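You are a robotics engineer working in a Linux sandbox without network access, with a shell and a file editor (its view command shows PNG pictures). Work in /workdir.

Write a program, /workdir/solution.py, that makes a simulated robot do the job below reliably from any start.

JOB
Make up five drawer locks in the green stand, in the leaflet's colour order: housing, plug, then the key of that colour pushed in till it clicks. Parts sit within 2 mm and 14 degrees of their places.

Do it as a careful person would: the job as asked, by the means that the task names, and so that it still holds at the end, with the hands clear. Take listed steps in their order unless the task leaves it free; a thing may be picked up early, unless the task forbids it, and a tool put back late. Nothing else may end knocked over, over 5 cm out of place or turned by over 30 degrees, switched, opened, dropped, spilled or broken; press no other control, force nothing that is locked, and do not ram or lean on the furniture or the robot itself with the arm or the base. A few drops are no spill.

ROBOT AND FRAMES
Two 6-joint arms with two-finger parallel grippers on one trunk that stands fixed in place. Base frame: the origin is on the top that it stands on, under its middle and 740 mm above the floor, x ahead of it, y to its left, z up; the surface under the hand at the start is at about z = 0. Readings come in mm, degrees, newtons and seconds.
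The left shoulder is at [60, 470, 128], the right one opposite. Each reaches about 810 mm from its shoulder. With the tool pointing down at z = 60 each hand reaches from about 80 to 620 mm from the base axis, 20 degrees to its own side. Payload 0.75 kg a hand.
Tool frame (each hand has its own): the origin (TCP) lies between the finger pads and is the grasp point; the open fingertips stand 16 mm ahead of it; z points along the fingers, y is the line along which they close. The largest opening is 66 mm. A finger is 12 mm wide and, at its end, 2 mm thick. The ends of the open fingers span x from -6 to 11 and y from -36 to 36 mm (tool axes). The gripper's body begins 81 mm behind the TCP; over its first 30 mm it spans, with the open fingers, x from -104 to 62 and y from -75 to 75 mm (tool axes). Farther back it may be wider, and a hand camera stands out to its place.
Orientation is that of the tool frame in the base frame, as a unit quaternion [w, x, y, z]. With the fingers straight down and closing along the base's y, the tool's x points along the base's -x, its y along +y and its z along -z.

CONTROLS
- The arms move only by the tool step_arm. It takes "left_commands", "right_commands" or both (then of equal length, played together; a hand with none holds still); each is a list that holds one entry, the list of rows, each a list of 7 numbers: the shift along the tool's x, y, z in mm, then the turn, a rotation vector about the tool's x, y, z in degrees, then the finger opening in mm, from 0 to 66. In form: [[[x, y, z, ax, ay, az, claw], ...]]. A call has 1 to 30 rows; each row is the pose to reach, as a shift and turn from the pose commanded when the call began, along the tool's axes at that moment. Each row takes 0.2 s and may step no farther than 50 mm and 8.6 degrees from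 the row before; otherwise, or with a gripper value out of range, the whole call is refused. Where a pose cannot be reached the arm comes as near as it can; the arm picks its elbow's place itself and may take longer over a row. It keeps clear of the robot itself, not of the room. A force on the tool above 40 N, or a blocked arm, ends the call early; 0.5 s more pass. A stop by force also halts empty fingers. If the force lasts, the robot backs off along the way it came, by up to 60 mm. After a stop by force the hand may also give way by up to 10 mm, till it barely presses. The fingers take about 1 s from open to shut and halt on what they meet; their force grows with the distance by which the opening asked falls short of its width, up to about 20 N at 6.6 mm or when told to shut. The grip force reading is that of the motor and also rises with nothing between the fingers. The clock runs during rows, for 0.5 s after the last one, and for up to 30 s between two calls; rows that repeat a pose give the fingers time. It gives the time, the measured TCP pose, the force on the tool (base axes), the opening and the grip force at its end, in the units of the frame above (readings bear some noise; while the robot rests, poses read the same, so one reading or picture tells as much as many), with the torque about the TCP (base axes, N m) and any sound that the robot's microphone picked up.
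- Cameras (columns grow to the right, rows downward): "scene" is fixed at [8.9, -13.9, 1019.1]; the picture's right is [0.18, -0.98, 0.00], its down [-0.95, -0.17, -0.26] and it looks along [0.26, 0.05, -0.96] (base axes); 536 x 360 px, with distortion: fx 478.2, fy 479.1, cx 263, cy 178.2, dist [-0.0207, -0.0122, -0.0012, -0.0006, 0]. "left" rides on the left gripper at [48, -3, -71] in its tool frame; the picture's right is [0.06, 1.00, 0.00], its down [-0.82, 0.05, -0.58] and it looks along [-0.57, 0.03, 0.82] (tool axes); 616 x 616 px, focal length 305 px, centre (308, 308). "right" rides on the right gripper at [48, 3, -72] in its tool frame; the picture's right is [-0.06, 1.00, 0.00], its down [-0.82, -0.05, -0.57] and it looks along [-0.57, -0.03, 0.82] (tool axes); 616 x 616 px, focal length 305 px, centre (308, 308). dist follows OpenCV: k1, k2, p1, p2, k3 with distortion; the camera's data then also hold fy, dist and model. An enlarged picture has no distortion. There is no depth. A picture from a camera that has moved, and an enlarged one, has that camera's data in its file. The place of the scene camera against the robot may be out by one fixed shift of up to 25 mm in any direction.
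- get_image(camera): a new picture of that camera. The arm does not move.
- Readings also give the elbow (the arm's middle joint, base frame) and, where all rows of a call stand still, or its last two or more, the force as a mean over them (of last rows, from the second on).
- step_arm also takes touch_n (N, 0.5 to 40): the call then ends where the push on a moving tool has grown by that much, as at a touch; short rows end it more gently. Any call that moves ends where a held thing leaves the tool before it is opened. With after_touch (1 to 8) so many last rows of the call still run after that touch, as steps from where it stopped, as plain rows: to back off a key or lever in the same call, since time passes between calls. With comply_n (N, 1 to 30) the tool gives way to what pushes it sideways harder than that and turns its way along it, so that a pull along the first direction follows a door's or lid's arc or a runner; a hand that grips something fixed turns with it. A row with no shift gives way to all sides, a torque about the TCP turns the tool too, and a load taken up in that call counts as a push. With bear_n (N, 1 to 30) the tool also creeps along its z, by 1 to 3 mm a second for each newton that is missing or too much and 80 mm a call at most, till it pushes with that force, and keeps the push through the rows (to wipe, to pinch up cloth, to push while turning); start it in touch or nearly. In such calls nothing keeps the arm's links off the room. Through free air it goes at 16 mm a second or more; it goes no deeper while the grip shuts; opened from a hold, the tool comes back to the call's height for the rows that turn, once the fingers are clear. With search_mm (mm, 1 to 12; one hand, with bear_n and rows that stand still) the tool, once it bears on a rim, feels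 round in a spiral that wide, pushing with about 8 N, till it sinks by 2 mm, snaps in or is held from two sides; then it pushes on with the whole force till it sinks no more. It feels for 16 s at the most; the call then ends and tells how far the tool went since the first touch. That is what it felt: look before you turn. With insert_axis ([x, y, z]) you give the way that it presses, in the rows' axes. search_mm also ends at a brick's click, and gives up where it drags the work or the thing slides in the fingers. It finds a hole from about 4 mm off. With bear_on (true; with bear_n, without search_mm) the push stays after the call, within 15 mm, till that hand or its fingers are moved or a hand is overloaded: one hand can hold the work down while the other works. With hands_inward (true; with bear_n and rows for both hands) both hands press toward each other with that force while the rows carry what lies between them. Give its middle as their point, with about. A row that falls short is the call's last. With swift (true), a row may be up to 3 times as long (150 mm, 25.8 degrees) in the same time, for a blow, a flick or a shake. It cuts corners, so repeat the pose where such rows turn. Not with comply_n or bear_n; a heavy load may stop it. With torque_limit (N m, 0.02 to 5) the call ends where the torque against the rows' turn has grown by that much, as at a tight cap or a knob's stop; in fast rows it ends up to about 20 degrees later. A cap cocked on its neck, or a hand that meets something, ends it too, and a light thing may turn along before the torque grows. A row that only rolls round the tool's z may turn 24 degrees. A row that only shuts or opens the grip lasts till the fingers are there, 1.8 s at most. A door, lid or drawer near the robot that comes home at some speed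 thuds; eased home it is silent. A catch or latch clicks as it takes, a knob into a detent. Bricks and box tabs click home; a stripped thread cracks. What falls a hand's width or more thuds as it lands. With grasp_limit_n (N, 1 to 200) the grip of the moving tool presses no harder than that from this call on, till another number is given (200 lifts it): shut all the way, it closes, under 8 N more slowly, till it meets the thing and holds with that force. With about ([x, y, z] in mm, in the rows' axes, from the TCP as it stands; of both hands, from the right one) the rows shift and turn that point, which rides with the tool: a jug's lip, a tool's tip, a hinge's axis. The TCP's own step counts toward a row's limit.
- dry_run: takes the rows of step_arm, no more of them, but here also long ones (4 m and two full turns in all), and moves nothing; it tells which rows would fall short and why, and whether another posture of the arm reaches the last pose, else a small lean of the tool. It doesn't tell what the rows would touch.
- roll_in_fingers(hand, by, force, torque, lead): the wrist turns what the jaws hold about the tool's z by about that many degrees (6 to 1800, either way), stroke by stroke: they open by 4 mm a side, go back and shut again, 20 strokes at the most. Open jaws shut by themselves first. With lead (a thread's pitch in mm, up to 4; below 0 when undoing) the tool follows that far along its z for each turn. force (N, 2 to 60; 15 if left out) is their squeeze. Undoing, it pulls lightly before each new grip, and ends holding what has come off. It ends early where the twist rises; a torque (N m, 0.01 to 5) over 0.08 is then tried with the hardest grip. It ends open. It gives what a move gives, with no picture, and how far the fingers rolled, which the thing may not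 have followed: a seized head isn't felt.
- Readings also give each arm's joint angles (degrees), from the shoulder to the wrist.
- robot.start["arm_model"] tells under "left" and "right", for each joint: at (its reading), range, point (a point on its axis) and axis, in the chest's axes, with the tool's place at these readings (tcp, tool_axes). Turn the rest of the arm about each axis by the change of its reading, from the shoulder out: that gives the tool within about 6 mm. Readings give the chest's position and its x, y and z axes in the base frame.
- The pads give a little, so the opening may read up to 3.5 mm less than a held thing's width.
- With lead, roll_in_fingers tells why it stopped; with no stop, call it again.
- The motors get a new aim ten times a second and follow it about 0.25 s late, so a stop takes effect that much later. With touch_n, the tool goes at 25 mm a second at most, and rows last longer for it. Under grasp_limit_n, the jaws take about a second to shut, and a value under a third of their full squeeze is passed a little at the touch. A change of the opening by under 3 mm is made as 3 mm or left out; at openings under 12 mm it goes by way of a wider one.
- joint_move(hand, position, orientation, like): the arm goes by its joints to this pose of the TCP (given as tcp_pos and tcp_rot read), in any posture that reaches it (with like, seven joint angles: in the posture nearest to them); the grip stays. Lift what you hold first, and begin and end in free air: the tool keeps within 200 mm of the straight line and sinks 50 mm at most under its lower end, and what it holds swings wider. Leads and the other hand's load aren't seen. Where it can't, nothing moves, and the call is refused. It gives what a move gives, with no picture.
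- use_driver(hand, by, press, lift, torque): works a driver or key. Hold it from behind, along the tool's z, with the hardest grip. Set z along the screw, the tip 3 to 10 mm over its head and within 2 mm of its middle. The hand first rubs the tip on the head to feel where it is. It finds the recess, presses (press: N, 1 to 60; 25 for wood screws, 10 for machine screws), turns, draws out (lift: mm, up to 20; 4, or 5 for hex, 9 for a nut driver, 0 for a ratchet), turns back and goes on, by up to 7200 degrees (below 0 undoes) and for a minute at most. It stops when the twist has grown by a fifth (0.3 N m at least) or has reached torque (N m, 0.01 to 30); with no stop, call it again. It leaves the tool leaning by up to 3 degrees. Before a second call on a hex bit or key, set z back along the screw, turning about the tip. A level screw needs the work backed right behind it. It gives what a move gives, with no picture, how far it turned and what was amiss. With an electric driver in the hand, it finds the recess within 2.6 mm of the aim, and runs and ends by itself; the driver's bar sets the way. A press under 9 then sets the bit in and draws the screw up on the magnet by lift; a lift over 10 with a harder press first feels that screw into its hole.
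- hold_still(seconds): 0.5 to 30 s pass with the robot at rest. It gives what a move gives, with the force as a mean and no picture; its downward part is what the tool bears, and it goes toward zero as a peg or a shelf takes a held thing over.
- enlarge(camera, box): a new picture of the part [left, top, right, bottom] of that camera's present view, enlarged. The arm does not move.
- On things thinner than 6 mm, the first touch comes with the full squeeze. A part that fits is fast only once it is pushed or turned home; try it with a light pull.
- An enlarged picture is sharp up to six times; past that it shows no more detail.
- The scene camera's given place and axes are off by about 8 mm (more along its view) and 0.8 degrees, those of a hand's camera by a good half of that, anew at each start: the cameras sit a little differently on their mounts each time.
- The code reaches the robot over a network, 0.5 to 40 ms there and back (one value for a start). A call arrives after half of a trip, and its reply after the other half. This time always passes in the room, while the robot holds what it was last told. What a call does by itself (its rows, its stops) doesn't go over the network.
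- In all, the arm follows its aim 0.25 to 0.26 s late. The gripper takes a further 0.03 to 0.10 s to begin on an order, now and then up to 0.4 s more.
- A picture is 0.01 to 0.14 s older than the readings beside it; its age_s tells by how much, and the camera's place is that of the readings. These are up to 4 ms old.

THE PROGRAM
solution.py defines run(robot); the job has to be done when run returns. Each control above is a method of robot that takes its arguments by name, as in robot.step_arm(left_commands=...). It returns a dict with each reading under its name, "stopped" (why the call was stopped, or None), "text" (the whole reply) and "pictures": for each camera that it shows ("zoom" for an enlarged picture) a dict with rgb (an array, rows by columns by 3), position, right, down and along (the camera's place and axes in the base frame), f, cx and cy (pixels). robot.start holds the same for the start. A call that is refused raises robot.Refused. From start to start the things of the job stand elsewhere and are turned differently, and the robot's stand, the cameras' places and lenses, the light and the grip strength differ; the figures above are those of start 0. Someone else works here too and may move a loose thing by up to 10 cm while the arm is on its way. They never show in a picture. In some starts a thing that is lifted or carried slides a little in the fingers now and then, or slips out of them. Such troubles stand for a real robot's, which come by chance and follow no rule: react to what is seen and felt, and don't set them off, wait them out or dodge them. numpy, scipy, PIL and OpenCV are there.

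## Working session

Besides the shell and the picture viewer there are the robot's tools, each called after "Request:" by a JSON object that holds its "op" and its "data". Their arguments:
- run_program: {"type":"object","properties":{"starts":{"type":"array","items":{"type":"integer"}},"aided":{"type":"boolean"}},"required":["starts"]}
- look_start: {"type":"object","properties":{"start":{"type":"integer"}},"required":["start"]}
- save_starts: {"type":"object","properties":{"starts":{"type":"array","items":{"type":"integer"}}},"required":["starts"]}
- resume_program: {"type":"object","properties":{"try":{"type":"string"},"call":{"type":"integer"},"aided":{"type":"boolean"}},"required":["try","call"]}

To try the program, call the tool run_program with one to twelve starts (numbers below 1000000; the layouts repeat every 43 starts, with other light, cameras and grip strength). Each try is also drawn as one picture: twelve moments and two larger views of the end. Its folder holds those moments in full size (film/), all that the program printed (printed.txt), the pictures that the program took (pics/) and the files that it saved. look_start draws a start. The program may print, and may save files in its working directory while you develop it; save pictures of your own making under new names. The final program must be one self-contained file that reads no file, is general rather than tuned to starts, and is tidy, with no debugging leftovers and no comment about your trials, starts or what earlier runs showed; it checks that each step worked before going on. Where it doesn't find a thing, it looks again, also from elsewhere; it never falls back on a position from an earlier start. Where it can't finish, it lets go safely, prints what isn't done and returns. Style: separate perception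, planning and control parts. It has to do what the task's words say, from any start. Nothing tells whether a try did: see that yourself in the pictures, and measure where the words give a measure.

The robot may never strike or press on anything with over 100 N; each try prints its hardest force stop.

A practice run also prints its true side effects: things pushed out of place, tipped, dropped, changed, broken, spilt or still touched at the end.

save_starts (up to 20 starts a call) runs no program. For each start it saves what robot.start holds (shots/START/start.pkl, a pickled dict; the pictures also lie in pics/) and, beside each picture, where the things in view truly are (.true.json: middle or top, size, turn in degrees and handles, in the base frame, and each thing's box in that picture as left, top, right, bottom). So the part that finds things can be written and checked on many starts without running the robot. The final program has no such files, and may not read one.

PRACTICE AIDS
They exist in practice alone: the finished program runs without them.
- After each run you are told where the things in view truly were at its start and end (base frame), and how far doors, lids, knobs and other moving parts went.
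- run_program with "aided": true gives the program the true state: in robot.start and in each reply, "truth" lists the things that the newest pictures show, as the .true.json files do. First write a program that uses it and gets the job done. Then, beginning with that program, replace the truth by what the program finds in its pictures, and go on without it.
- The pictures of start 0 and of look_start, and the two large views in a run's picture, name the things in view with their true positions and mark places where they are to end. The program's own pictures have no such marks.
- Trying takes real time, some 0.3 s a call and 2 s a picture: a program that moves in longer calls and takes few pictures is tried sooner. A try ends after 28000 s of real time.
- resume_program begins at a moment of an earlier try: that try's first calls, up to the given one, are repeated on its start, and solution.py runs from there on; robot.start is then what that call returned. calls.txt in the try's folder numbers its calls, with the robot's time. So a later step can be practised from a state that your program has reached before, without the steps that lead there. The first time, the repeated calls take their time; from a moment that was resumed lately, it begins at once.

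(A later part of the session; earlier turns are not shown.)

```bash
cd /workdir; cat dev/src/20_vision.py dev/src/25_models.py
```

```text
# ---------------------------------------------------------------- perception: pictures and edge fitting


class View:
    """A picture together with its camera."""

    def __init__(self, picture):
        axes = np.array([picture["right"], picture["down"], picture["along"]], float).T
        self.camera = Pose(picture["position"], orthonormal(axes))
        self.focal = np.array([picture["f"], picture.get("fy", picture["f"])], float)
        self.centre = np.array([picture["cx"], picture["cy"]], float)
        self.dist = picture.get("dist")
        self.rgb = np.ascontiguousarray(picture["rgb"])
        self.size = np.array(self.rgb.shape[1::-1])
        self.hidden = np.zeros(self.rgb.shape[:2], np.uint8)
        self.forget()

    def forget(self):
        """Frees the filtered copies of the picture."""
        self._tones, self._fields = {}, {}

    def tone(self, blur=0.7):
        """Logarithm of the smoothed colours, in which contrasts don't depend on the light."""
        blur = round(blur, 1)
        if blur not in self._tones:
            self._tones[blur] = np.log(cv2.GaussianBlur(self.rgb.astype(np.float32), (0, 0), blur) + 20)
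        return self._tones[blur]

    def field(self, spread):
        """For each pixel and each of eight directions, how near (on the scale of spread pixels) such an edge lies."""
        spread = max(1, round(spread))
        if spread not in self._fields:
            shrink = max(1, spread // 3)
            tone = self.tone(max(0.8, 0.5 * shrink))[shrink // 2::shrink, shrink // 2::shrink]
            gx, gy = (cv2.Sobel(tone, cv2.CV_32F, *axis) / 4 for axis in ((1, 0), (0, 1)))
            sizes = np.stack([contrast(gx * np.cos(a) + gy * np.sin(a), 0)[1] for a in np.arange(8) * np.pi / 8], -1)
            best = sizes.max(-1, keepdims=True) + 1e-6
            sizes = (0.5 * best ** 2 / (best ** 2 + 0.06 ** 2) + 0.5 * best / (best + 0.2)) * (sizes / best) ** 8
            disc = cv2.getStructuringElement(cv2.MORPH_ELLIPSE, (2 * round(0.6 * spread / shrink - 0.3) + 1,) * 2)
            near = cv2.GaussianBlur(cv2.dilate(sizes.astype(np.float32), disc), (0, 0), 0.5 * spread / shrink)
            near -= 0.6 * near.mean(-1, keepdims=True) + 0.08
            near[self.hidden[shrink // 2::shrink, shrink // 2::shrink] > 0] = 0
            self._fields[spread] = np.pad(near, ((1, 1), (1, 1), (0, 0))), shrink
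        return self._fields[spread]

    def depth(self, points):
        return (np.asarray(points, float) - self.camera.p) @ self.camera.R[:, 2]

    def scale(self, point):
        """Pixels to the millimetre at a point."""
        return self.focal[0] / max(float(self.depth(point)), 10.0)

    def project(self, points):
        local = (np.asarray(points, float) - self.camera.p) @ self.camera.R
        xy = local[..., :2] / np.maximum(local[..., 2:], 1.0)
        if self.dist is not None:
            k1, k2, p1, p2, k3 = self.dist
            x, y = xy[..., 0], xy[..., 1]
            r = np.minimum(x * x + y * y, 1.5)
            gain = 1 + r * (k1 + r * (k2 + r * k3))
            xy = np.stack([x * gain + 2 * p1 * x * y + p2 * (r + 2 * x * x),
                           y * gain + 2 * p2 * x * y + p1 * (r + 2 * y * y)], -1)
        return xy * self.focal + self.centre

    def ray(self, uv):
        xy = (np.asarray(uv, float) - self.centre) / self.focal
        return np.concatenate([xy, np.ones_like(xy[..., :1])], -1) @ self.camera.R.T

    def on_level(self, uv, z):
        ray = self.ray(uv)
        return self.camera.p + ray * (z - self.camera.p[2]) / np.minimum(ray[..., 2:], -1e-3)

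    def shows(self, uv, margin=3):
        inside = np.all((uv >= margin) & (uv < self.size - margin), -1)
        at = np.clip(uv, 0, self.size - 1).astype(int)
        return inside & (self.hidden[at[..., 1], at[..., 0]] == 0)

    def hide(self, points):
        """Marks the outline of a convex body as not to be looked at."""
        hull = cv2.convexHull(np.clip(self.project(points), -2e4, 2e4).astype(np.int32))
        cv2.fillConvexPoly(self.hidden, hull, 1)


def sample(image, uv):
    """Bilinear samples of an image; uv counts from the picture's corner."""
    uv = np.asarray(uv, np.float32) - 0.5
    flat = uv.reshape(-1, 2)
    count = len(flat)
    flat = np.pad(flat, ((0, -count % 512), (0, 0))).reshape(-1, 512, 2)
    out = cv2.remap(image, flat, None, cv2.INTER_LINEAR, borderMode=cv2.BORDER_REPLICATE)
    return out.reshape(-1, *image.shape[2:])[:count].reshape(*uv.shape[:-1], *image.shape[2:])


def strokes(points, gap, closed=False, dark=0):
    """Edge samples along a polyline, as rows of point, tangent and dark side (1 left, -1 right, 0 either)."""
    points = np.asarray(points, float)
    if closed:
        points = np.vstack([points, points[:1]])
    rows = []
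        n = max(1, int(round(np.linalg.norm(b - a) / gap)))
        at = a + (np.arange(n)[:, None] + 0.5) / n * (b - a)
        rows.append(np.c_[at, np.tile(unit(b - a), (n, 1)), np.full(n, dark)])
    return np.vstack(rows)


def ring(radius, z, count, dark=0):
    """Edge samples of a level circle round the z axis; its inside is on the left."""
    a = (np.arange(count) + 0.5) * 2 * np.pi / count
    c, s, zero = np.cos(a), np.sin(a), np.zeros(count)
    return np.c_[radius * c, radius * s, zero + z, -s, c, zero, zero + dark]


def placed(edges, pose):
    return np.c_[pose(edges[:, :3]), edges[:, 3:6] @ pose.R.T, edges[:, 6]]


def behind(points, eye, low, high, radius=None):
    """Which points a box hides from the eye; with a radius, the box is cut to a drum round the z axis."""
    way = eye - points
    way = np.where(np.abs(way) < 1e-9, 1e-9, way)
    a, b = (np.array(low) + 0.05 - points) / way, (np.array(high) - 0.05 - points) / way
    enter, leave = np.minimum(a, b).max(1), np.maximum(a, b).min(1)
    if radius is not None:
        square = (way[:, :2] ** 2).sum(1)
        nearest = -(points[:, :2] * way[:, :2]).sum(1) / square
        miss = ((points[:, :2] + nearest[:, None] * way[:, :2]) ** 2).sum(1)
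        half = np.sqrt(np.maximum((radius - 0.05) ** 2 - miss, 0) / square)
        enter, leave = np.maximum(enter, nearest - half), np.minimum(leave, nearest + half)
    return (enter < leave) & (leave > 0) & (enter < 1)


def image_edges(view, edges):
    """Where edge samples fall in a view, and the normals that point to their right side."""
    uv = view.project(edges[:, :3])
    along = unit(view.project(edges[:, :3] + 0.1 * edges[:, 3:6]) - uv)
    return uv, np.c_[-along[:, 1], along[:, 0]]


def contrast(change, dark):
    """Strength, 0 to 1, of colour steps; a step with the wrong side dark counts for nothing."""
    size = (change ** 2).mean(-1) + 2 * change.var(-1)
    size = size * (change.sum(-1) * dark >= 0)
    return size / (size + 0.045 ** 2), np.sqrt(size)


def edge_peaks(view, uv, normal, dark, reach):
    """Offsets and strengths of the colour steps on each normal, within reach pixels."""
    step = max(1.0, round(reach / 10))
    half = int(np.ceil(reach / step)) + 2
    offsets = np.arange(-half, half + 1) * step
    at = uv[:, None] + offsets[None, :, None] * normal[:, None]
    along = (normal[:, ::-1] * [1, -1])[:, None] * 1.5 * step
    image = view.tone(0.7 * step)
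    profile = (sample(image, at - along) + sample(image, at) + sample(image, at + along)) / 3
    strength, size = contrast(profile[:, 2:] - profile[:, :-2], dark[:, None])
    before, here, after = size[:, :-2], size[:, 1:-1], size[:, 2:]
    peak = (here > before) & (here >= after)
    fine = 0.5 * (before - after) / np.minimum(before - 2 * here + after, -1e-9)
    return offsets[2:-2] + np.where(peak, fine, 0) * step, peak * strength[:, 1:-1] * (0.8 + 0.2 * here / (here + 0.2))


class Fit:
    """Result of an edge fit: the pose, the share of edges met, and how many were in sight."""

    def __init__(self, pose, score=0.0, count=0, information=None):
        self.pose, self.score, self.count, self.information = pose, score, count, information

    @property
    def evidence(self):
        return (self.score - 0.3) * self.count


def fit_edges(sights, pose, slack, reaches, prior=None):
    """Moves a pose till the edges of its model lie on the colour steps of the pictures.

    sights are pairs of a view and a model, which gives the edges that an eye in the model's frame sees.
    slack is the expected error of the prior pose in mm and degrees, reaches the search widths in mm.
    """
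    prior = pose if prior is None else prior
    stiffness = 1 / np.maximum(np.asarray(slack, float), 1e-3) ** 2
    fit = Fit(pose)
    for reach in reaches:
        found = []
        for view, model in sights:
            edges = placed(model(pose.inv()(view.camera.p)), pose)
            uv, normal = image_edges(view, edges)
            keep = view.shows(uv) & (view.depth(edges[:, :3]) > 15)
            if keep.sum() < 3:
                continue
            edges, uv, normal = edges[keep], uv[keep], normal[keep]
            pixels = max(2.5, reach * view.scale(edges[:, :3].mean(0)))
            gradient = np.stack([((view.project(edges[:, :3] + 0.01 * e) - uv) * normal).sum(1) for e in np.eye(3)], 1)
            jac = 100 * np.c_[gradient, np.radians(np.cross(edges[:, :3] - pose.p, gradient))]
            found.append((jac, *edge_peaks(view, uv, normal, edges[:, 6], pixels), pixels))
        if not found:
            return Fit(pose)
        step, off = np.zeros(6), pose.minus(prior)
        for share in (0.6, 0.45, 0.33, 0.25, 0.25):
            lhs, rhs, met = np.diag(stiffness), -stiffness * off, []
            for jac, offsets, strengths, pixels in found:
                sigma = max(0.8, share * pixels)
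                liking = strengths * np.exp(-0.5 * ((offsets - (jac @ step)[:, None]) / sigma) ** 2)
                best = liking.argmax(1)[:, None]
                liking, target = np.take_along_axis(liking, best, 1)[:, 0], np.take_along_axis(offsets, best, 1)[:, 0]
                weight = liking / sigma ** 2
                lhs, rhs = lhs + jac.T @ (jac * weight[:, None]), rhs + jac.T @ (weight * target)
                met.append(liking)
            step = np.linalg.solve(lhs, rhs)
        met = np.concatenate(met)
        pose = pose.nudged(step)
        fit = Fit(pose, float(met.mean()), len(met), lhs)
    return fit


def slide_scores(view, edges, shifts, blur):
    """How well edges meet the picture's colour steps under each of some shifts in space."""
    uv, normal = image_edges(view, edges)
    at = view.project(edges[None, :, :3] + shifts[:, None])
    image, side = view.tone(blur), normal * blur * 1.4
    strength, size = contrast(sample(image, at + side) - sample(image, at - side), edges[:, 6])
    seen = view.shows(at)
    strength = 0.5 * strength + 0.5 * size / (size + 0.15)
    return ((strength - 0.2) * seen).mean(1)


def match(view, edges, p, R, spread):
    """How well a model's edges meet those of the picture, for many poses given as origins p and axes R."""
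    field, shrink = view.field(spread)
    local = np.float32(view.camera.R.T @ R)
    origin = np.float32((p - view.camera.p) @ view.camera.R)
    scores = []
    for k in range(0, len(p), 1500):
        at = local[k:k + 1500] @ np.float32(edges[:, :3].T) + origin[k:k + 1500, :, None]
        along = local[k:k + 1500] @ np.float32(edges[:, 3:6].T)
        depth = np.maximum(at[:, 2], 1)
        x, y = at[:, 0] / depth, at[:, 1] / depth
        way = np.rint(np.arctan2(along[:, 0] - x * along[:, 2], y * along[:, 2] - along[:, 1]) * (8 / np.pi)).astype(int) % 8
        u, v = (np.clip((c * np.float32(f) + np.float32(centre)) / shrink + 1, 0, limit - 1).astype(int)
                for c, f, centre, limit in zip((x, y), view.focal, view.centre, field.shape[1::-1]))
        scores.append(field[v, u, way].mean(1))
    return np.concatenate(scores)


def hunt(view, edges, p, R, slack, spreads, count=4, crowd=1500):
    """The few best poses of a model, bred from many rough ones with ever smaller changes.

    slack is the first change across the line of sight and along it in mm, and of tilt and turn in degrees;
    spreads are the ever smaller distances in mm over which an edge counts as met.
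    """
    random = np.random.default_rng(0)
    scale = view.scale(np.median(p, 0))
    probe = edges[::max(1, len(edges) // 6), :3]
    for round_, spread in enumerate(spreads):
        order = np.argsort(-match(view, edges, p, R, spread * scale))[:crowd]
        p, R = p[order], R[order]
        marks = view.project(probe @ R.transpose(0, 2, 1) + p[:, None])
        free, kept = np.ones(len(p), bool), []
        last = round_ == len(spreads) - 1
        while free.any() and len(kept) < (count if last else count + 40 // (1 + round_)):
            kept.append(free.argmax())
            free &= np.abs(marks - marks[kept[-1]]).max((1, 2)) > 1.5 * spread * scale
        if last:
            return [Pose(p[k], R[k]) for k in kept]
        parents = np.resize(kept, crowd)
        step = random.normal(size=(crowd, 7)) * np.array(slack)[[0, 0, 0, 1, 2, 2, 3]] * spread / spreads[0]
        step *= random.uniform(0.2, 1, (crowd, 1)) * (np.arange(crowd) >= len(kept))[:, None]
        p = p[parents] + step[:, :3] * [1, 1, 0] + step[:, 3:4] * unit(p[parents] - view.camera.p)
        R = Rotation.from_rotvec(step[:, 4:], degrees=True).as_matrix() @ R[parents]


def spread_out(poses, shifts):
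    """Origins and axes of each pose under each shift."""
    return (np.concatenate([pose.p + shifts for pose in poses]),
            np.concatenate([np.broadcast_to(pose.R, (len(shifts), 3, 3)) for pose in poses]))


def level_grid(span, step):
    a = np.arange(-span, span + step / 2, step)
    return np.stack([*np.meshgrid(a, a), np.zeros((len(a), len(a)))], -1).reshape(-1, 3)


# ---------------------------------------------------------------- perception: edge models


def finger_model(width):
    outline = np.array([(11.3, 9.7, 0), (8.6, 1.55, 16), (8.6, -0.1, 16), (-1.15, -0.1, 15.4), (-16.1, 4.15, -25)])
    edges = np.vstack([strokes(finger_points(outline, width, side), 1.0, dark=side) for side in (1, -1)])
    return lambda eye: edges


def flatted_ring(radius, flat, z, count):
    """Edge samples of a circle with two flats at x = +-flat."""
    edges = ring(radius, z, count)
    cut = np.abs(edges[:, 0]) > flat
    edges[cut, 0] = np.sign(edges[cut, 0]) * flat
    edges[cut, 3:6] = np.sign(edges[cut, :1]) * EY
    return edges


def rectangle(x, y, z, gap, dark=0):
    return strokes([(x, -y, z), (x, y, z), (-x, y, z), (-x, -y, z)], gap, closed=True, dark=dark)


def drum(radius, low, high, flat=None):
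    return (-(flat or radius), -radius, low), (flat or radius, radius, high), radius


def in_sight(edges, eye, solids):
    return edges[~np.any([behind(edges[:, :3], eye, *solid) for solid in solids], 0)]


def flanks(radius, low, high, eye, gap, flat=np.inf):
    """The two straight sides of a drum's outline."""
    rim = flatted_ring(radius, flat, 0, 120)[:, :2]
    way = rim - eye[:2]
    bearing = np.arctan2(eye[1] * way[:, 0] - eye[0] * way[:, 1], -way @ eye[:2])
    return np.vstack([strokes([(*rim[k], low), (*rim[k], high)], gap) for k in (bearing.argmin(), bearing.argmax())])


def limb(radius, rounding, eye, count):
    """The outline of a drum's rounded top edge."""
    edges = ring(radius, 0, count)
    out, sight = edges[:, :3] / radius, eye - edges[:, :3]
    slope = np.arctan(-(out * sight).sum(1) / np.where(np.abs(sight[:, 2]) < 1e-3, 1e-3, sight[:, 2]))[:, None]
    edges[:, :3] += rounding * ((np.cos(slope) - 1) * out + (np.sin(slope) - 1) * EZ)
    return edges[slope[:, 0] > 0]


def stand_model(gap=3.0, empty=range(5)):
    """Edges of the stand and of its empty holes."""
    x, y, inner = STAND_HALF_LENGTH, STAND_HALF_WIDTH, STAND_HALF_LENGTH - STAND_LEG
    foot, floor = STAND_FOOT - STAND_TOP, -STAND_TOP
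    parts = [strokes([(-x, -y, 0), (x, -y, 0), (x, y, 0), (-x, y, 0)], gap, closed=True)]
    for s in (1, -1):
        parts.append(strokes([(-inner, s * y, floor), (-inner, s * y, -STAND_PLATE), (inner, s * y, -STAND_PLATE),
                              (inner, s * y, floor)], 1.3 * gap))
        parts.append(strokes([(s * x, -y, 0), (s * x, -y, foot), (s * STAND_FOOT_END, -y, foot),
                              (s * STAND_FOOT_END, y, foot), (s * x, y, foot), (s * x, y, 0)], gap))
    for hole in HOLE_X[list(empty)]:
        parts.append(placed(flatted_ring(HOLE_RADIUS, HOLE_FLAT, 0, int(np.clip(72 / gap, 12, 64))), Pose((hole, 0, 0))))
    edges = np.vstack(parts)

    def model(eye):
        return in_sight(edges, eye, STAND_BOXES)

    return model


def notched_bore(z, gap, dark):
    arc = np.linspace(-1, 1, 15) * np.arccos(NOTCH_HALF_WIDTH / BORE_RADIUS)
    half = np.vstack([BORE_RADIUS * np.c_[np.cos(arc), np.sin(arc)], [(NOTCH_HALF_WIDTH, NOTCH_END), (-NOTCH_HALF_WIDTH, NOTCH_END)]])
    return strokes(np.c_[np.vstack([half, -half]), np.full(2 * len(half), z)], gap, closed=True, dark=dark)


def housing_model(gap=1.0, seated=False, dark=0):
    top, count = FLANGE_RADIUS - FLANGE_CHAMFER, int(48 / gap)
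    solids = [drum(top, -FLANGE_CHAMFER, 0), drum(FLANGE_RADIUS, -FLANGE_THICK, -FLANGE_CHAMFER)]
    parts = [notched_bore(0, 0.7 * gap, dark), ring(FLANGE_RADIUS, -FLANGE_CHAMFER, count), ring(FLANGE_RADIUS, -FLANGE_THICK, count),
             ring(top, 0, count // 2)]
    neck, end = 1.7 - HOUSING_LENGTH, HOUSING_RADIUS - 0.85
    if not seated:
        solids += [drum(HOUSING_RADIUS - 0.45, neck, -FLANGE_THICK, HOUSING_FLAT), drum(end, -HOUSING_LENGTH, neck, HOUSING_FLAT)]
        parts += [notched_bore(-HOUSING_LENGTH, gap, -dark), flatted_ring(HOUSING_RADIUS, HOUSING_FLAT, neck, count // 2),
                  flatted_ring(end, HOUSING_FLAT, -HOUSING_LENGTH, count)]
        y = np.sqrt((HOUSING_RADIUS - 0.4) ** 2 - HOUSING_FLAT ** 2)
        parts += [strokes([(sx * HOUSING_FLAT, sy * y, neck), (sx * HOUSING_FLAT, sy * y, -FLANGE_THICK)], 2.5 * gap)
                  for sx in (1, -1) for sy in (1, -1)]
    edges = np.vstack(parts)

    def model(eye):
        sides = [] if seated else [flanks(HOUSING_RADIUS - 0.2, neck, -FLANGE_THICK, eye, 1.3 * gap, HOUSING_FLAT)]
        return in_sight(np.vstack([edges, *sides]), eye, solids)

    return model


def plug_model(gap=1.0, seated=False):
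    count = int(48 / gap)
    solids = [drum(CAP_RADIUS - 0.3, -CAP_THICK, -CAP_ROUNDING)]
    parts = [rectangle(*KEYWAY_MOUTH, 0, 0.8 * gap), ring(CAP_RADIUS, -CAP_THICK, count)]
    if not seated:
        step = PLUG_BODY_END + 2.2
        solids += [drum(PLUG_RADIUS, -PLUG_BODY_END, -CAP_THICK), drum(3.8, -step, -PLUG_BODY_END)]
        parts += [ring(PLUG_RADIUS, -PLUG_BODY_END, count // 2), ring(3.8, -step, count // 4), rectangle(2.5, 2.5, -PLUG_LENGTH, 1.5 * gap)]
        x, root = WAFER_HALF_WIDTH, np.sqrt(PLUG_RADIUS ** 2 - WAFER_HALF_WIDTH ** 2) + 0.05
        for k, z in enumerate(WAFER_Z):
            s = (-1) ** k
            solids.append(((-x, min(0, s * WAFER_END), z - WAFER_HALF_THICK), (x, max(0, s * WAFER_END), z + WAFER_HALF_THICK)))
            for face in (z - WAFER_HALF_THICK, z + WAFER_HALF_THICK):
                parts.append(strokes([(x, s * root, face), (x, s * WAFER_END, face), (-x, s * WAFER_END, face), (-x, s * root, face)], 2.2 * gap))
    edges, slot = np.vstack(parts), rectangle(*KEYWAY, -KEYWAY_CHAMFER, 0.7 * gap, dark=1)

    def model(eye):
        at_mouth = slot[:, :2] + (eye[:2] - slot[:, :2]) * KEYWAY_CHAMFER / max(eye[2], 1e-3)
        sides = [] if seated else [flanks(PLUG_RADIUS, -PLUG_BODY_END, -CAP_THICK, eye, 1.3 * gap)]
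        return np.vstack([slot[np.all(np.abs(at_mouth) < KEYWAY_MOUTH, 1)], limb(CAP_RADIUS, CAP_ROUNDING, eye, count),
                          in_sight(np.vstack([edges, *sides]), eye, solids)])

    return model



def outline(corners, rounding, eye, gap):
    """The outline of a convex body: the hull of its corners, thickened by the rounding."""
    sight = unit(corners.mean(0) - eye)
    across = np.linalg.svd(sight[None])[2][1:]
    angles = np.arange(16) * np.pi / 8
    points = (corners[:, None] + rounding * np.c_[np.cos(angles), np.sin(angles)] @ across).reshape(-1, 3)
    flat = (points - eye) @ across.T / ((points - eye) @ sight)[:, None]
    hull = points[cv2.convexHull(np.float32(1000 * flat), returnPoints=False)[:, 0]]
    sides = np.roll(hull, -1, 0) - hull
    ends = np.cumsum(np.linalg.norm(sides, axis=1))
    at = np.arange(gap / 2, ends[-1], gap)
    k = np.searchsorted(ends, at)
    return np.c_[hull[k] + sides[k] - (ends[k] - at)[:, None] * unit(sides[k]), unit(sides[k]), 0 * at]


def key_model(gap=1.0, seated=False):
    angles, inner = np.radians([0, 30, 60, 90]), BOW_CORNER - BOW_ROUNDING
    half = np.vstack([[BOW_HALF_WIDTH - BOW_CORNER, -BOW_CORNER] + inner * np.c_[np.cos(angles), np.sin(angles)],
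                      [(BOW_HALF_WIDTH - BOW_ROUNDING, -BOW_SIDE_END), (BOW_NECK, BOW_ROUNDING - BOW_END)]])
    corners = np.array([(sx * (BOW_HALF_THICK - BOW_ROUNDING), sy * y, z) for y, z in half for sx in (1, -1) for sy in (1, -1)])
    solids = [((-BOW_HALF_THICK, -y, -z), (BOW_HALF_THICK, y, 0)) for y, z in ((BOW_HALF_WIDTH, BOW_SIDE_END), (BOW_NECK + 1, BOW_END))]
    y, top, bottom = RING_SLOT

    def model(eye):
        parts = [outline(corners, BOW_ROUNDING, eye, 0.6 * gap)]
        if abs(eye[0]) > 0.15 * np.linalg.norm(eye):
            x = np.sign(eye[0]) * BOW_HALF_THICK
            parts.append(strokes([(x, y, -top), (x, -y, -top), (x, -y, -bottom), (x, y, -bottom)], gap, closed=True))
        if not seated:
            blade = np.array([(np.sign(eye[0]) * BLADE_HALF_THICK, *corner) for corner in BLADE] + [(0, 0.1, -KEY_LENGTH)])
            parts += [in_sight(strokes(blade * [1, side, 1], 0.8 * gap), eye, solids) for side in (1, -1)]
        return np.vstack(parts)

    return model
```

```bash
cd /workdir; cat dev/src/30_calib.py dev/src/50_arm.py
```

```text
# ---------------------------------------------------------------- perception: calibration


def find_eye(views, widths):
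    """The hand camera's true place in the tool frame, from pictures of the fingers, or None."""
    sights = [(view, finger_model(width)) for view, width in zip(views, widths)]
    steps = np.arange(-14, 14.1, 1.75)
    shifts = np.stack(np.meshgrid(steps, steps, steps), -1).reshape(-1, 3)
    scores = sum(slide_scores(view, model(None)[::3], shifts, 1.2 * view.scale(16 * EZ)) for view, model in sights)
    fit = fit_edges(sights, Pose(shifts[scores.argmax()]), [4, 4, 4, 0.3, 0.3, 0.3], [3, 2, 1.5, 1, 0.6, 0.4], Pose())
    return fit.pose.inv() * views[0].camera if fit.score > 0.6 else None


def search_stand(view, guess, span):
    """Looks for the empty stand within span mm of a guess, with a camera whose own pose is still rough."""
    sight = unit(guess.p - view.camera.p)
    rough = [guess.nudged(np.r_[farther * sight, 0, 0, yaw]) for farther in (-22, 0, 22) for yaw in (-8, -4, 0, 4, 8)]
    edges = stand_model(7.0)(guess.inv()(view.camera.p))
    poses = hunt(view, edges, *spread_out(rough, level_grid(span, 6.0)), [5, 14, 6, 2.5], [6, 6, 5, 4, 4, 3, 2], crowd=3000)
    fits = [fit_edges([(view, stand_model())], pose, [15, 15, 15, 4, 4, 4], [5, 4, 3, 2, 1.5, 1]) for pose in poses]
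    return max(fits, key=lambda fit: fit.evidence)


class Sighting:
    """The stand as one picture shows it: its pose in the camera's frame, and the weight of that."""

    def __init__(self, arm, view, fit):
        self.arm, self.q, self.view = arm, arm.q.copy(), view
        self.take(fit)

    def take(self, fit):
        lever = np.eye(6)
        lever[:3, 3:] = np.radians(np.cross(np.eye(3), fit.pose.p - self.view.camera.p)).T
        noise = 9 * np.linalg.inv(fit.information) + lever @ np.diag([0.4] * 3 + [0.1] * 3) ** 2 @ lever.T
        self.seen, self.weight, self.score = self.view.camera.inv() * fit.pose, np.linalg.inv(noise), fit.score


class Calibration:
    """The stand's place and the errors of the joint readings, from all sightings of the stand so far."""

    def __init__(self, arms):
        self.arms = arms
        self.sightings = []
        self.state = np.zeros(3 + 9 * len(arms))
        self.spread = np.r_[1e3, 1e3, 1e2, np.tile([2.0, 1.5, 1.5, 2.5, 2.0, 2.5, 0.3, 0.3, 0.3], len(arms))]

    @property
    def stand(self):
        return upright(self.state[0], self.state[1], STAND_TOP, self.state[2])

    def add(self, arm, view, fit):
        if not self.sightings:
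            self.state[:3] = *fit.pose.p[:2], fit.pose.yaw
        self.sightings.append(Sighting(arm, view, fit))
        for doubt in (1e5, 1e3, 60, 60):
            self.improve(doubt)

    def revise(self):
        """Fits the pictures again, beginning at the stand's place as all of them together tell it."""
        for sighting in self.sightings:
            arm, view = sighting.arm, sighting.view
            view.camera = arm.chain.pose(sighting.q + arm.offset) * arm.eye.pose
            sighting.take(fit_edges([(view, stand_model())], self.stand, [3, 3, 3, 1, 1, 1], [3, 2, 1.5, 1, 0.7]))
            view.forget()
        for _ in range(3):
            self.improve(60)

    def improve(self, doubt):
        """One least-squares step; sightings whose squared error is well over doubt count for little."""
        lhs, rhs = np.diag(self.spread ** -2.0), -self.state / self.spread ** 2
        for sighting in self.sightings:
            arm, first = sighting.arm, 3 + 9 * self.arms.index(sighting.arm)
            tool, axes, points = arm.chain.links(sighting.q + self.state[first:first + 6])
            stand = tool * arm.eye.twisted(self.state[first + 6:first + 9]) * sighting.seen
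            axes, points = np.vstack([axes, tool.R.T]), np.vstack([points, np.tile(tool(FINGERTIP), (3, 1))])
            jac = np.zeros((6, len(self.state)))
            jac[[0, 1, 5], [0, 1, 2]] = -1
            jac[:, first:first + 9] = np.vstack([np.radians(np.cross(axes, stand.p - points)).T, axes.T])
            error = stand.minus(self.stand)
            trusted = sighting.weight / (1 + error @ sighting.weight @ error / doubt)
            lhs, rhs = lhs + jac.T @ trusted @ jac, rhs - jac.T @ trusted @ error
        self.state = self.state + np.linalg.solve(lhs, rhs)
        for k, arm in enumerate(self.arms):
            arm.offset, arm.eye.twist = np.split(self.state[3 + 9 * k:12 + 9 * k], [6])


class Eye:
    """A hand camera's place in the tool frame: as the robot gives it, and as it was measured."""

    def __init__(self, given):
        self.given = self.measured = given
        self.twist = np.zeros(3)

    def twisted(self, twist):
        return Pose(FINGERTIP, turn(twist)) * self.measured.shifted(-FINGERTIP)

    @property
    def pose(self):
        return self.twisted(self.twist)


# ---------------------------------------------------------------- control

JOINTS = [0, 1, 3, 4, 5, 6]
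DEAD_BAND = np.array([0.12, 0.8, 0.48, 0.2, 0.25, 0.2])


class Chain:
    """Kinematics of one arm, from the model that the robot gives of itself."""

    def __init__(self, start, side):
        model = start["arm_model"][side]
        chest = Pose(start["chest position"], orthonormal(np.array(start["chest axes"]).T))
        self.rest = np.array(model["at"])[JOINTS]
        self.low, self.high = np.array(model["range"])[JOINTS].T
        self.points = chest(np.array(model["point"])[JOINTS])
        self.axes = unit(np.array(model["axis"])[JOINTS] @ chest.R.T)
        self.tool = chest * Pose(model["tcp"], orthonormal(np.array(model["tool_axes"]).T))

    def links(self, q):
        R, t = np.eye(3), np.zeros(3)
        axes, points = np.empty((6, 3)), np.empty((6, 3))
        for j in range(6):
            axes[j], points[j] = R @ self.axes[j], R @ self.points[j] + t
            R = R @ turn(self.axes[j] * (q[j] - self.rest[j]))
            t = points[j] - R @ self.points[j]
        return Pose(t, R) * self.tool, axes, points

    def pose(self, q):
        return self.links(q)[0]

    def jacobian(self, q):
        tool, axes, points = self.links(q)
        return tool, np.vstack([np.radians(np.cross(axes, tool.p - points)).T, axes.T])

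    def solve(self, goal, seed):
        q = np.array(seed, float)
        for _ in range(30):
            tool, jac = self.jacobian(q)
            step = np.linalg.solve(jac.T @ jac + 1e-4 * np.eye(6), jac.T @ goal.minus(tool))
            q += step * min(1.0, 25.0 / max(np.abs(step).max(), 1e-9))
            if np.abs(step).max() < 2e-3:
                return q
        return None

    def reach(self, goal):
        """Joint angles for a pose in the arm's usual posture, or None."""
        wrist = goal(-200 * EZ) - self.points[1]
        if not 110 < np.linalg.norm(wrist) < 600:
            return None
        seed = np.array([0.0, 10.0, 75.0, 0.0, 85.0, 0.0])
        out = self.pose(seed).p - self.points[0]
        seed[0] = wrap(np.degrees(np.arctan2(wrist[1], wrist[0]) - np.arctan2(out[1], out[0]))) * np.sign(self.axes[0, 2])
        tool, axes, _ = self.links(seed)
        seed[5] = turn_of(goal.R @ tool.R.T) @ axes[5]
        q = self.solve(goal, seed)
        if q is None:
            return None
        q[5] = wrap(q[5])
        return q if np.all(q > self.low + 5) and np.all(q < self.high - 5) and q[4] > 12 else None


class Arm:
    """One arm with its gripper and camera. q are the motors' readings, q + offset the true joint angles."""

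    def __init__(self, robot, side):
        self.robot, self.side = robot, side
        self.sign = 1 if side == "left" else -1
        self.chain = Chain(robot.start, side)
        self.claw = 66.0
        self.lag, self.offset = np.zeros(6), np.zeros(6)
        self.read(robot.start)
        self.eye = Eye(self.chain.pose(self.q).inv() * View(robot.start["pictures"][side]).camera)

    @property
    def pose(self):
        return self.chain.pose(self.q + self.offset)

    def read(self, reply):
        self.reply = reply
        w, x, y, z = reply[self.side + "_tcp_rot"]
        read = Pose(reply[self.side + "_tcp_pos"], Rotation.from_quat([x, y, z, w]).as_matrix())
        q = np.array(reply[self.side + "_joint angles"])[JOINTS]
        tool, jac = self.chain.jacobian(q)
        self.q = q + np.linalg.solve(jac.T @ jac + np.eye(6), jac.T @ read.minus(tool))
        self.width = reply[self.side + "_grip_width"]
        self.force = np.array(reply[self.side + "_contact_force"])

    def look(self, at=None, size=None):
        """A picture from the hand; with a point and a size in mm, an enlarged one of that spot."""
        if at is None:
            picture = self.robot.get_image(camera=self.side)["pictures"][self.side]
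        else:
            whole = View(self.robot.start["pictures"][self.side])
            whole.camera = self.pose * self.eye.pose
            half = int(np.clip(size / 2 * whole.scale(at), whole.size[0] / 12, whole.size[0] / 2))
            u, v = np.clip(whole.project(at), half, whole.size - half).astype(int).tolist()
            picture = self.robot.enlarge(camera=self.side, box=[u - half, v - half, u + half, v + half])["pictures"]["zoom"]
        view = View(picture)
        q = self.chain.solve(view.camera * self.eye.given.inv(), self.q)
        if q is not None:
            self.lag, self.q = self.lag + self.q - q, q
        view.camera = self.pose * self.eye.pose
        for side in (1, -1):
            for corners in (FINGER_CORNERS, FINGER_ROOT):
                view.hide(self.pose(finger_points(corners, self.width, side)))
        margin = 2 * int(0.25 * view.scale(self.pose(FINGERTIP))) + 3
        view.hidden = cv2.dilate(view.hidden, np.ones((margin, margin), np.uint8))
        return view

    def send(self, aims, claw=None, **options):
        """Plays rows whose aims are given as motor angles."""
        if claw is not None:
            self.claw = float(claw)
        back = self.chain.pose(self.q + self.lag).inv()
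        rows = []
        for aim in aims:
            step = back * self.chain.pose(aim)
            rows.append([float(v) for v in (*step.p, *turn_of(step.R), self.claw)])
        before = self.q
        reply = self.robot.step_arm(**{self.side + "_commands": [rows]}, **options)
        self.read(reply)
        moved = self.q - before
        trust = np.clip((np.abs(moved) - 0.1) / 3.0, 0, 1) * 0.7 + 0.3 * (np.abs(moved) > 0.1)
        self.lag = aims[-1] - self.q
        self.lag += trust * (np.sign(moved) * DEAD_BAND - self.lag)
        return reply

    def grip(self, opening, **options):
        return self.send([self.q + self.lag] * 3, opening, **options)

    def line(self, goal, step=35.0, swing=6.5):
        start = self.pose
        gap = goal.minus(start)
        n = int(max(1, np.ceil(np.linalg.norm(gap[:3]) / step), np.ceil(np.linalg.norm(gap[3:]) / swing)))
        path = [self.q + self.offset]
        for k in range(1, n + 1):
            path.append(self.chain.solve(start.nudged(gap * k / n), path[-1]))
        return path

    def arc(self, q):
        """True joint angles along the straight way to q in joint space, a row apart."""
        start = self.q + self.offset
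        fine = [self.chain.pose(start + t * (q - start)) for t in np.linspace(0, 1, 13)]
        gaps = np.array([b.minus(a) for a, b in zip(fine, fine[1:])])
        n = 12 * max(np.linalg.norm(gaps[:, :3], axis=1).max() / 33, np.linalg.norm(gaps[:, 3:], axis=1).max() / 6.3)
        return list(np.linspace(start, q, int(np.ceil(n)) + 1 + (n < 1)))

    def follow(self, path, claw=None, **options):
        for first in range(0, len(path) - 1, 28):
            lag, aims = self.lag.copy(), []
            piece = path[first:first + 29]
            for a, b in zip(piece, piece[1:]):
                way = np.sign(b - a) * (np.abs(b - a) > 0.02)
                lag += way * np.maximum(0.85 * DEAD_BAND - way * lag, 0)
                aims.append(b - self.offset + lag)
            reply = self.send(aims + aims[-1:], claw, **options)
        return reply

    def go(self, goal, claw=None, step=35.0, **options):
        return self.follow(self.line(goal, step), claw, **options)

    def swing(self, goal, claw=None):
        return self.follow(self.arc(self.chain.reach(goal)), claw)
```

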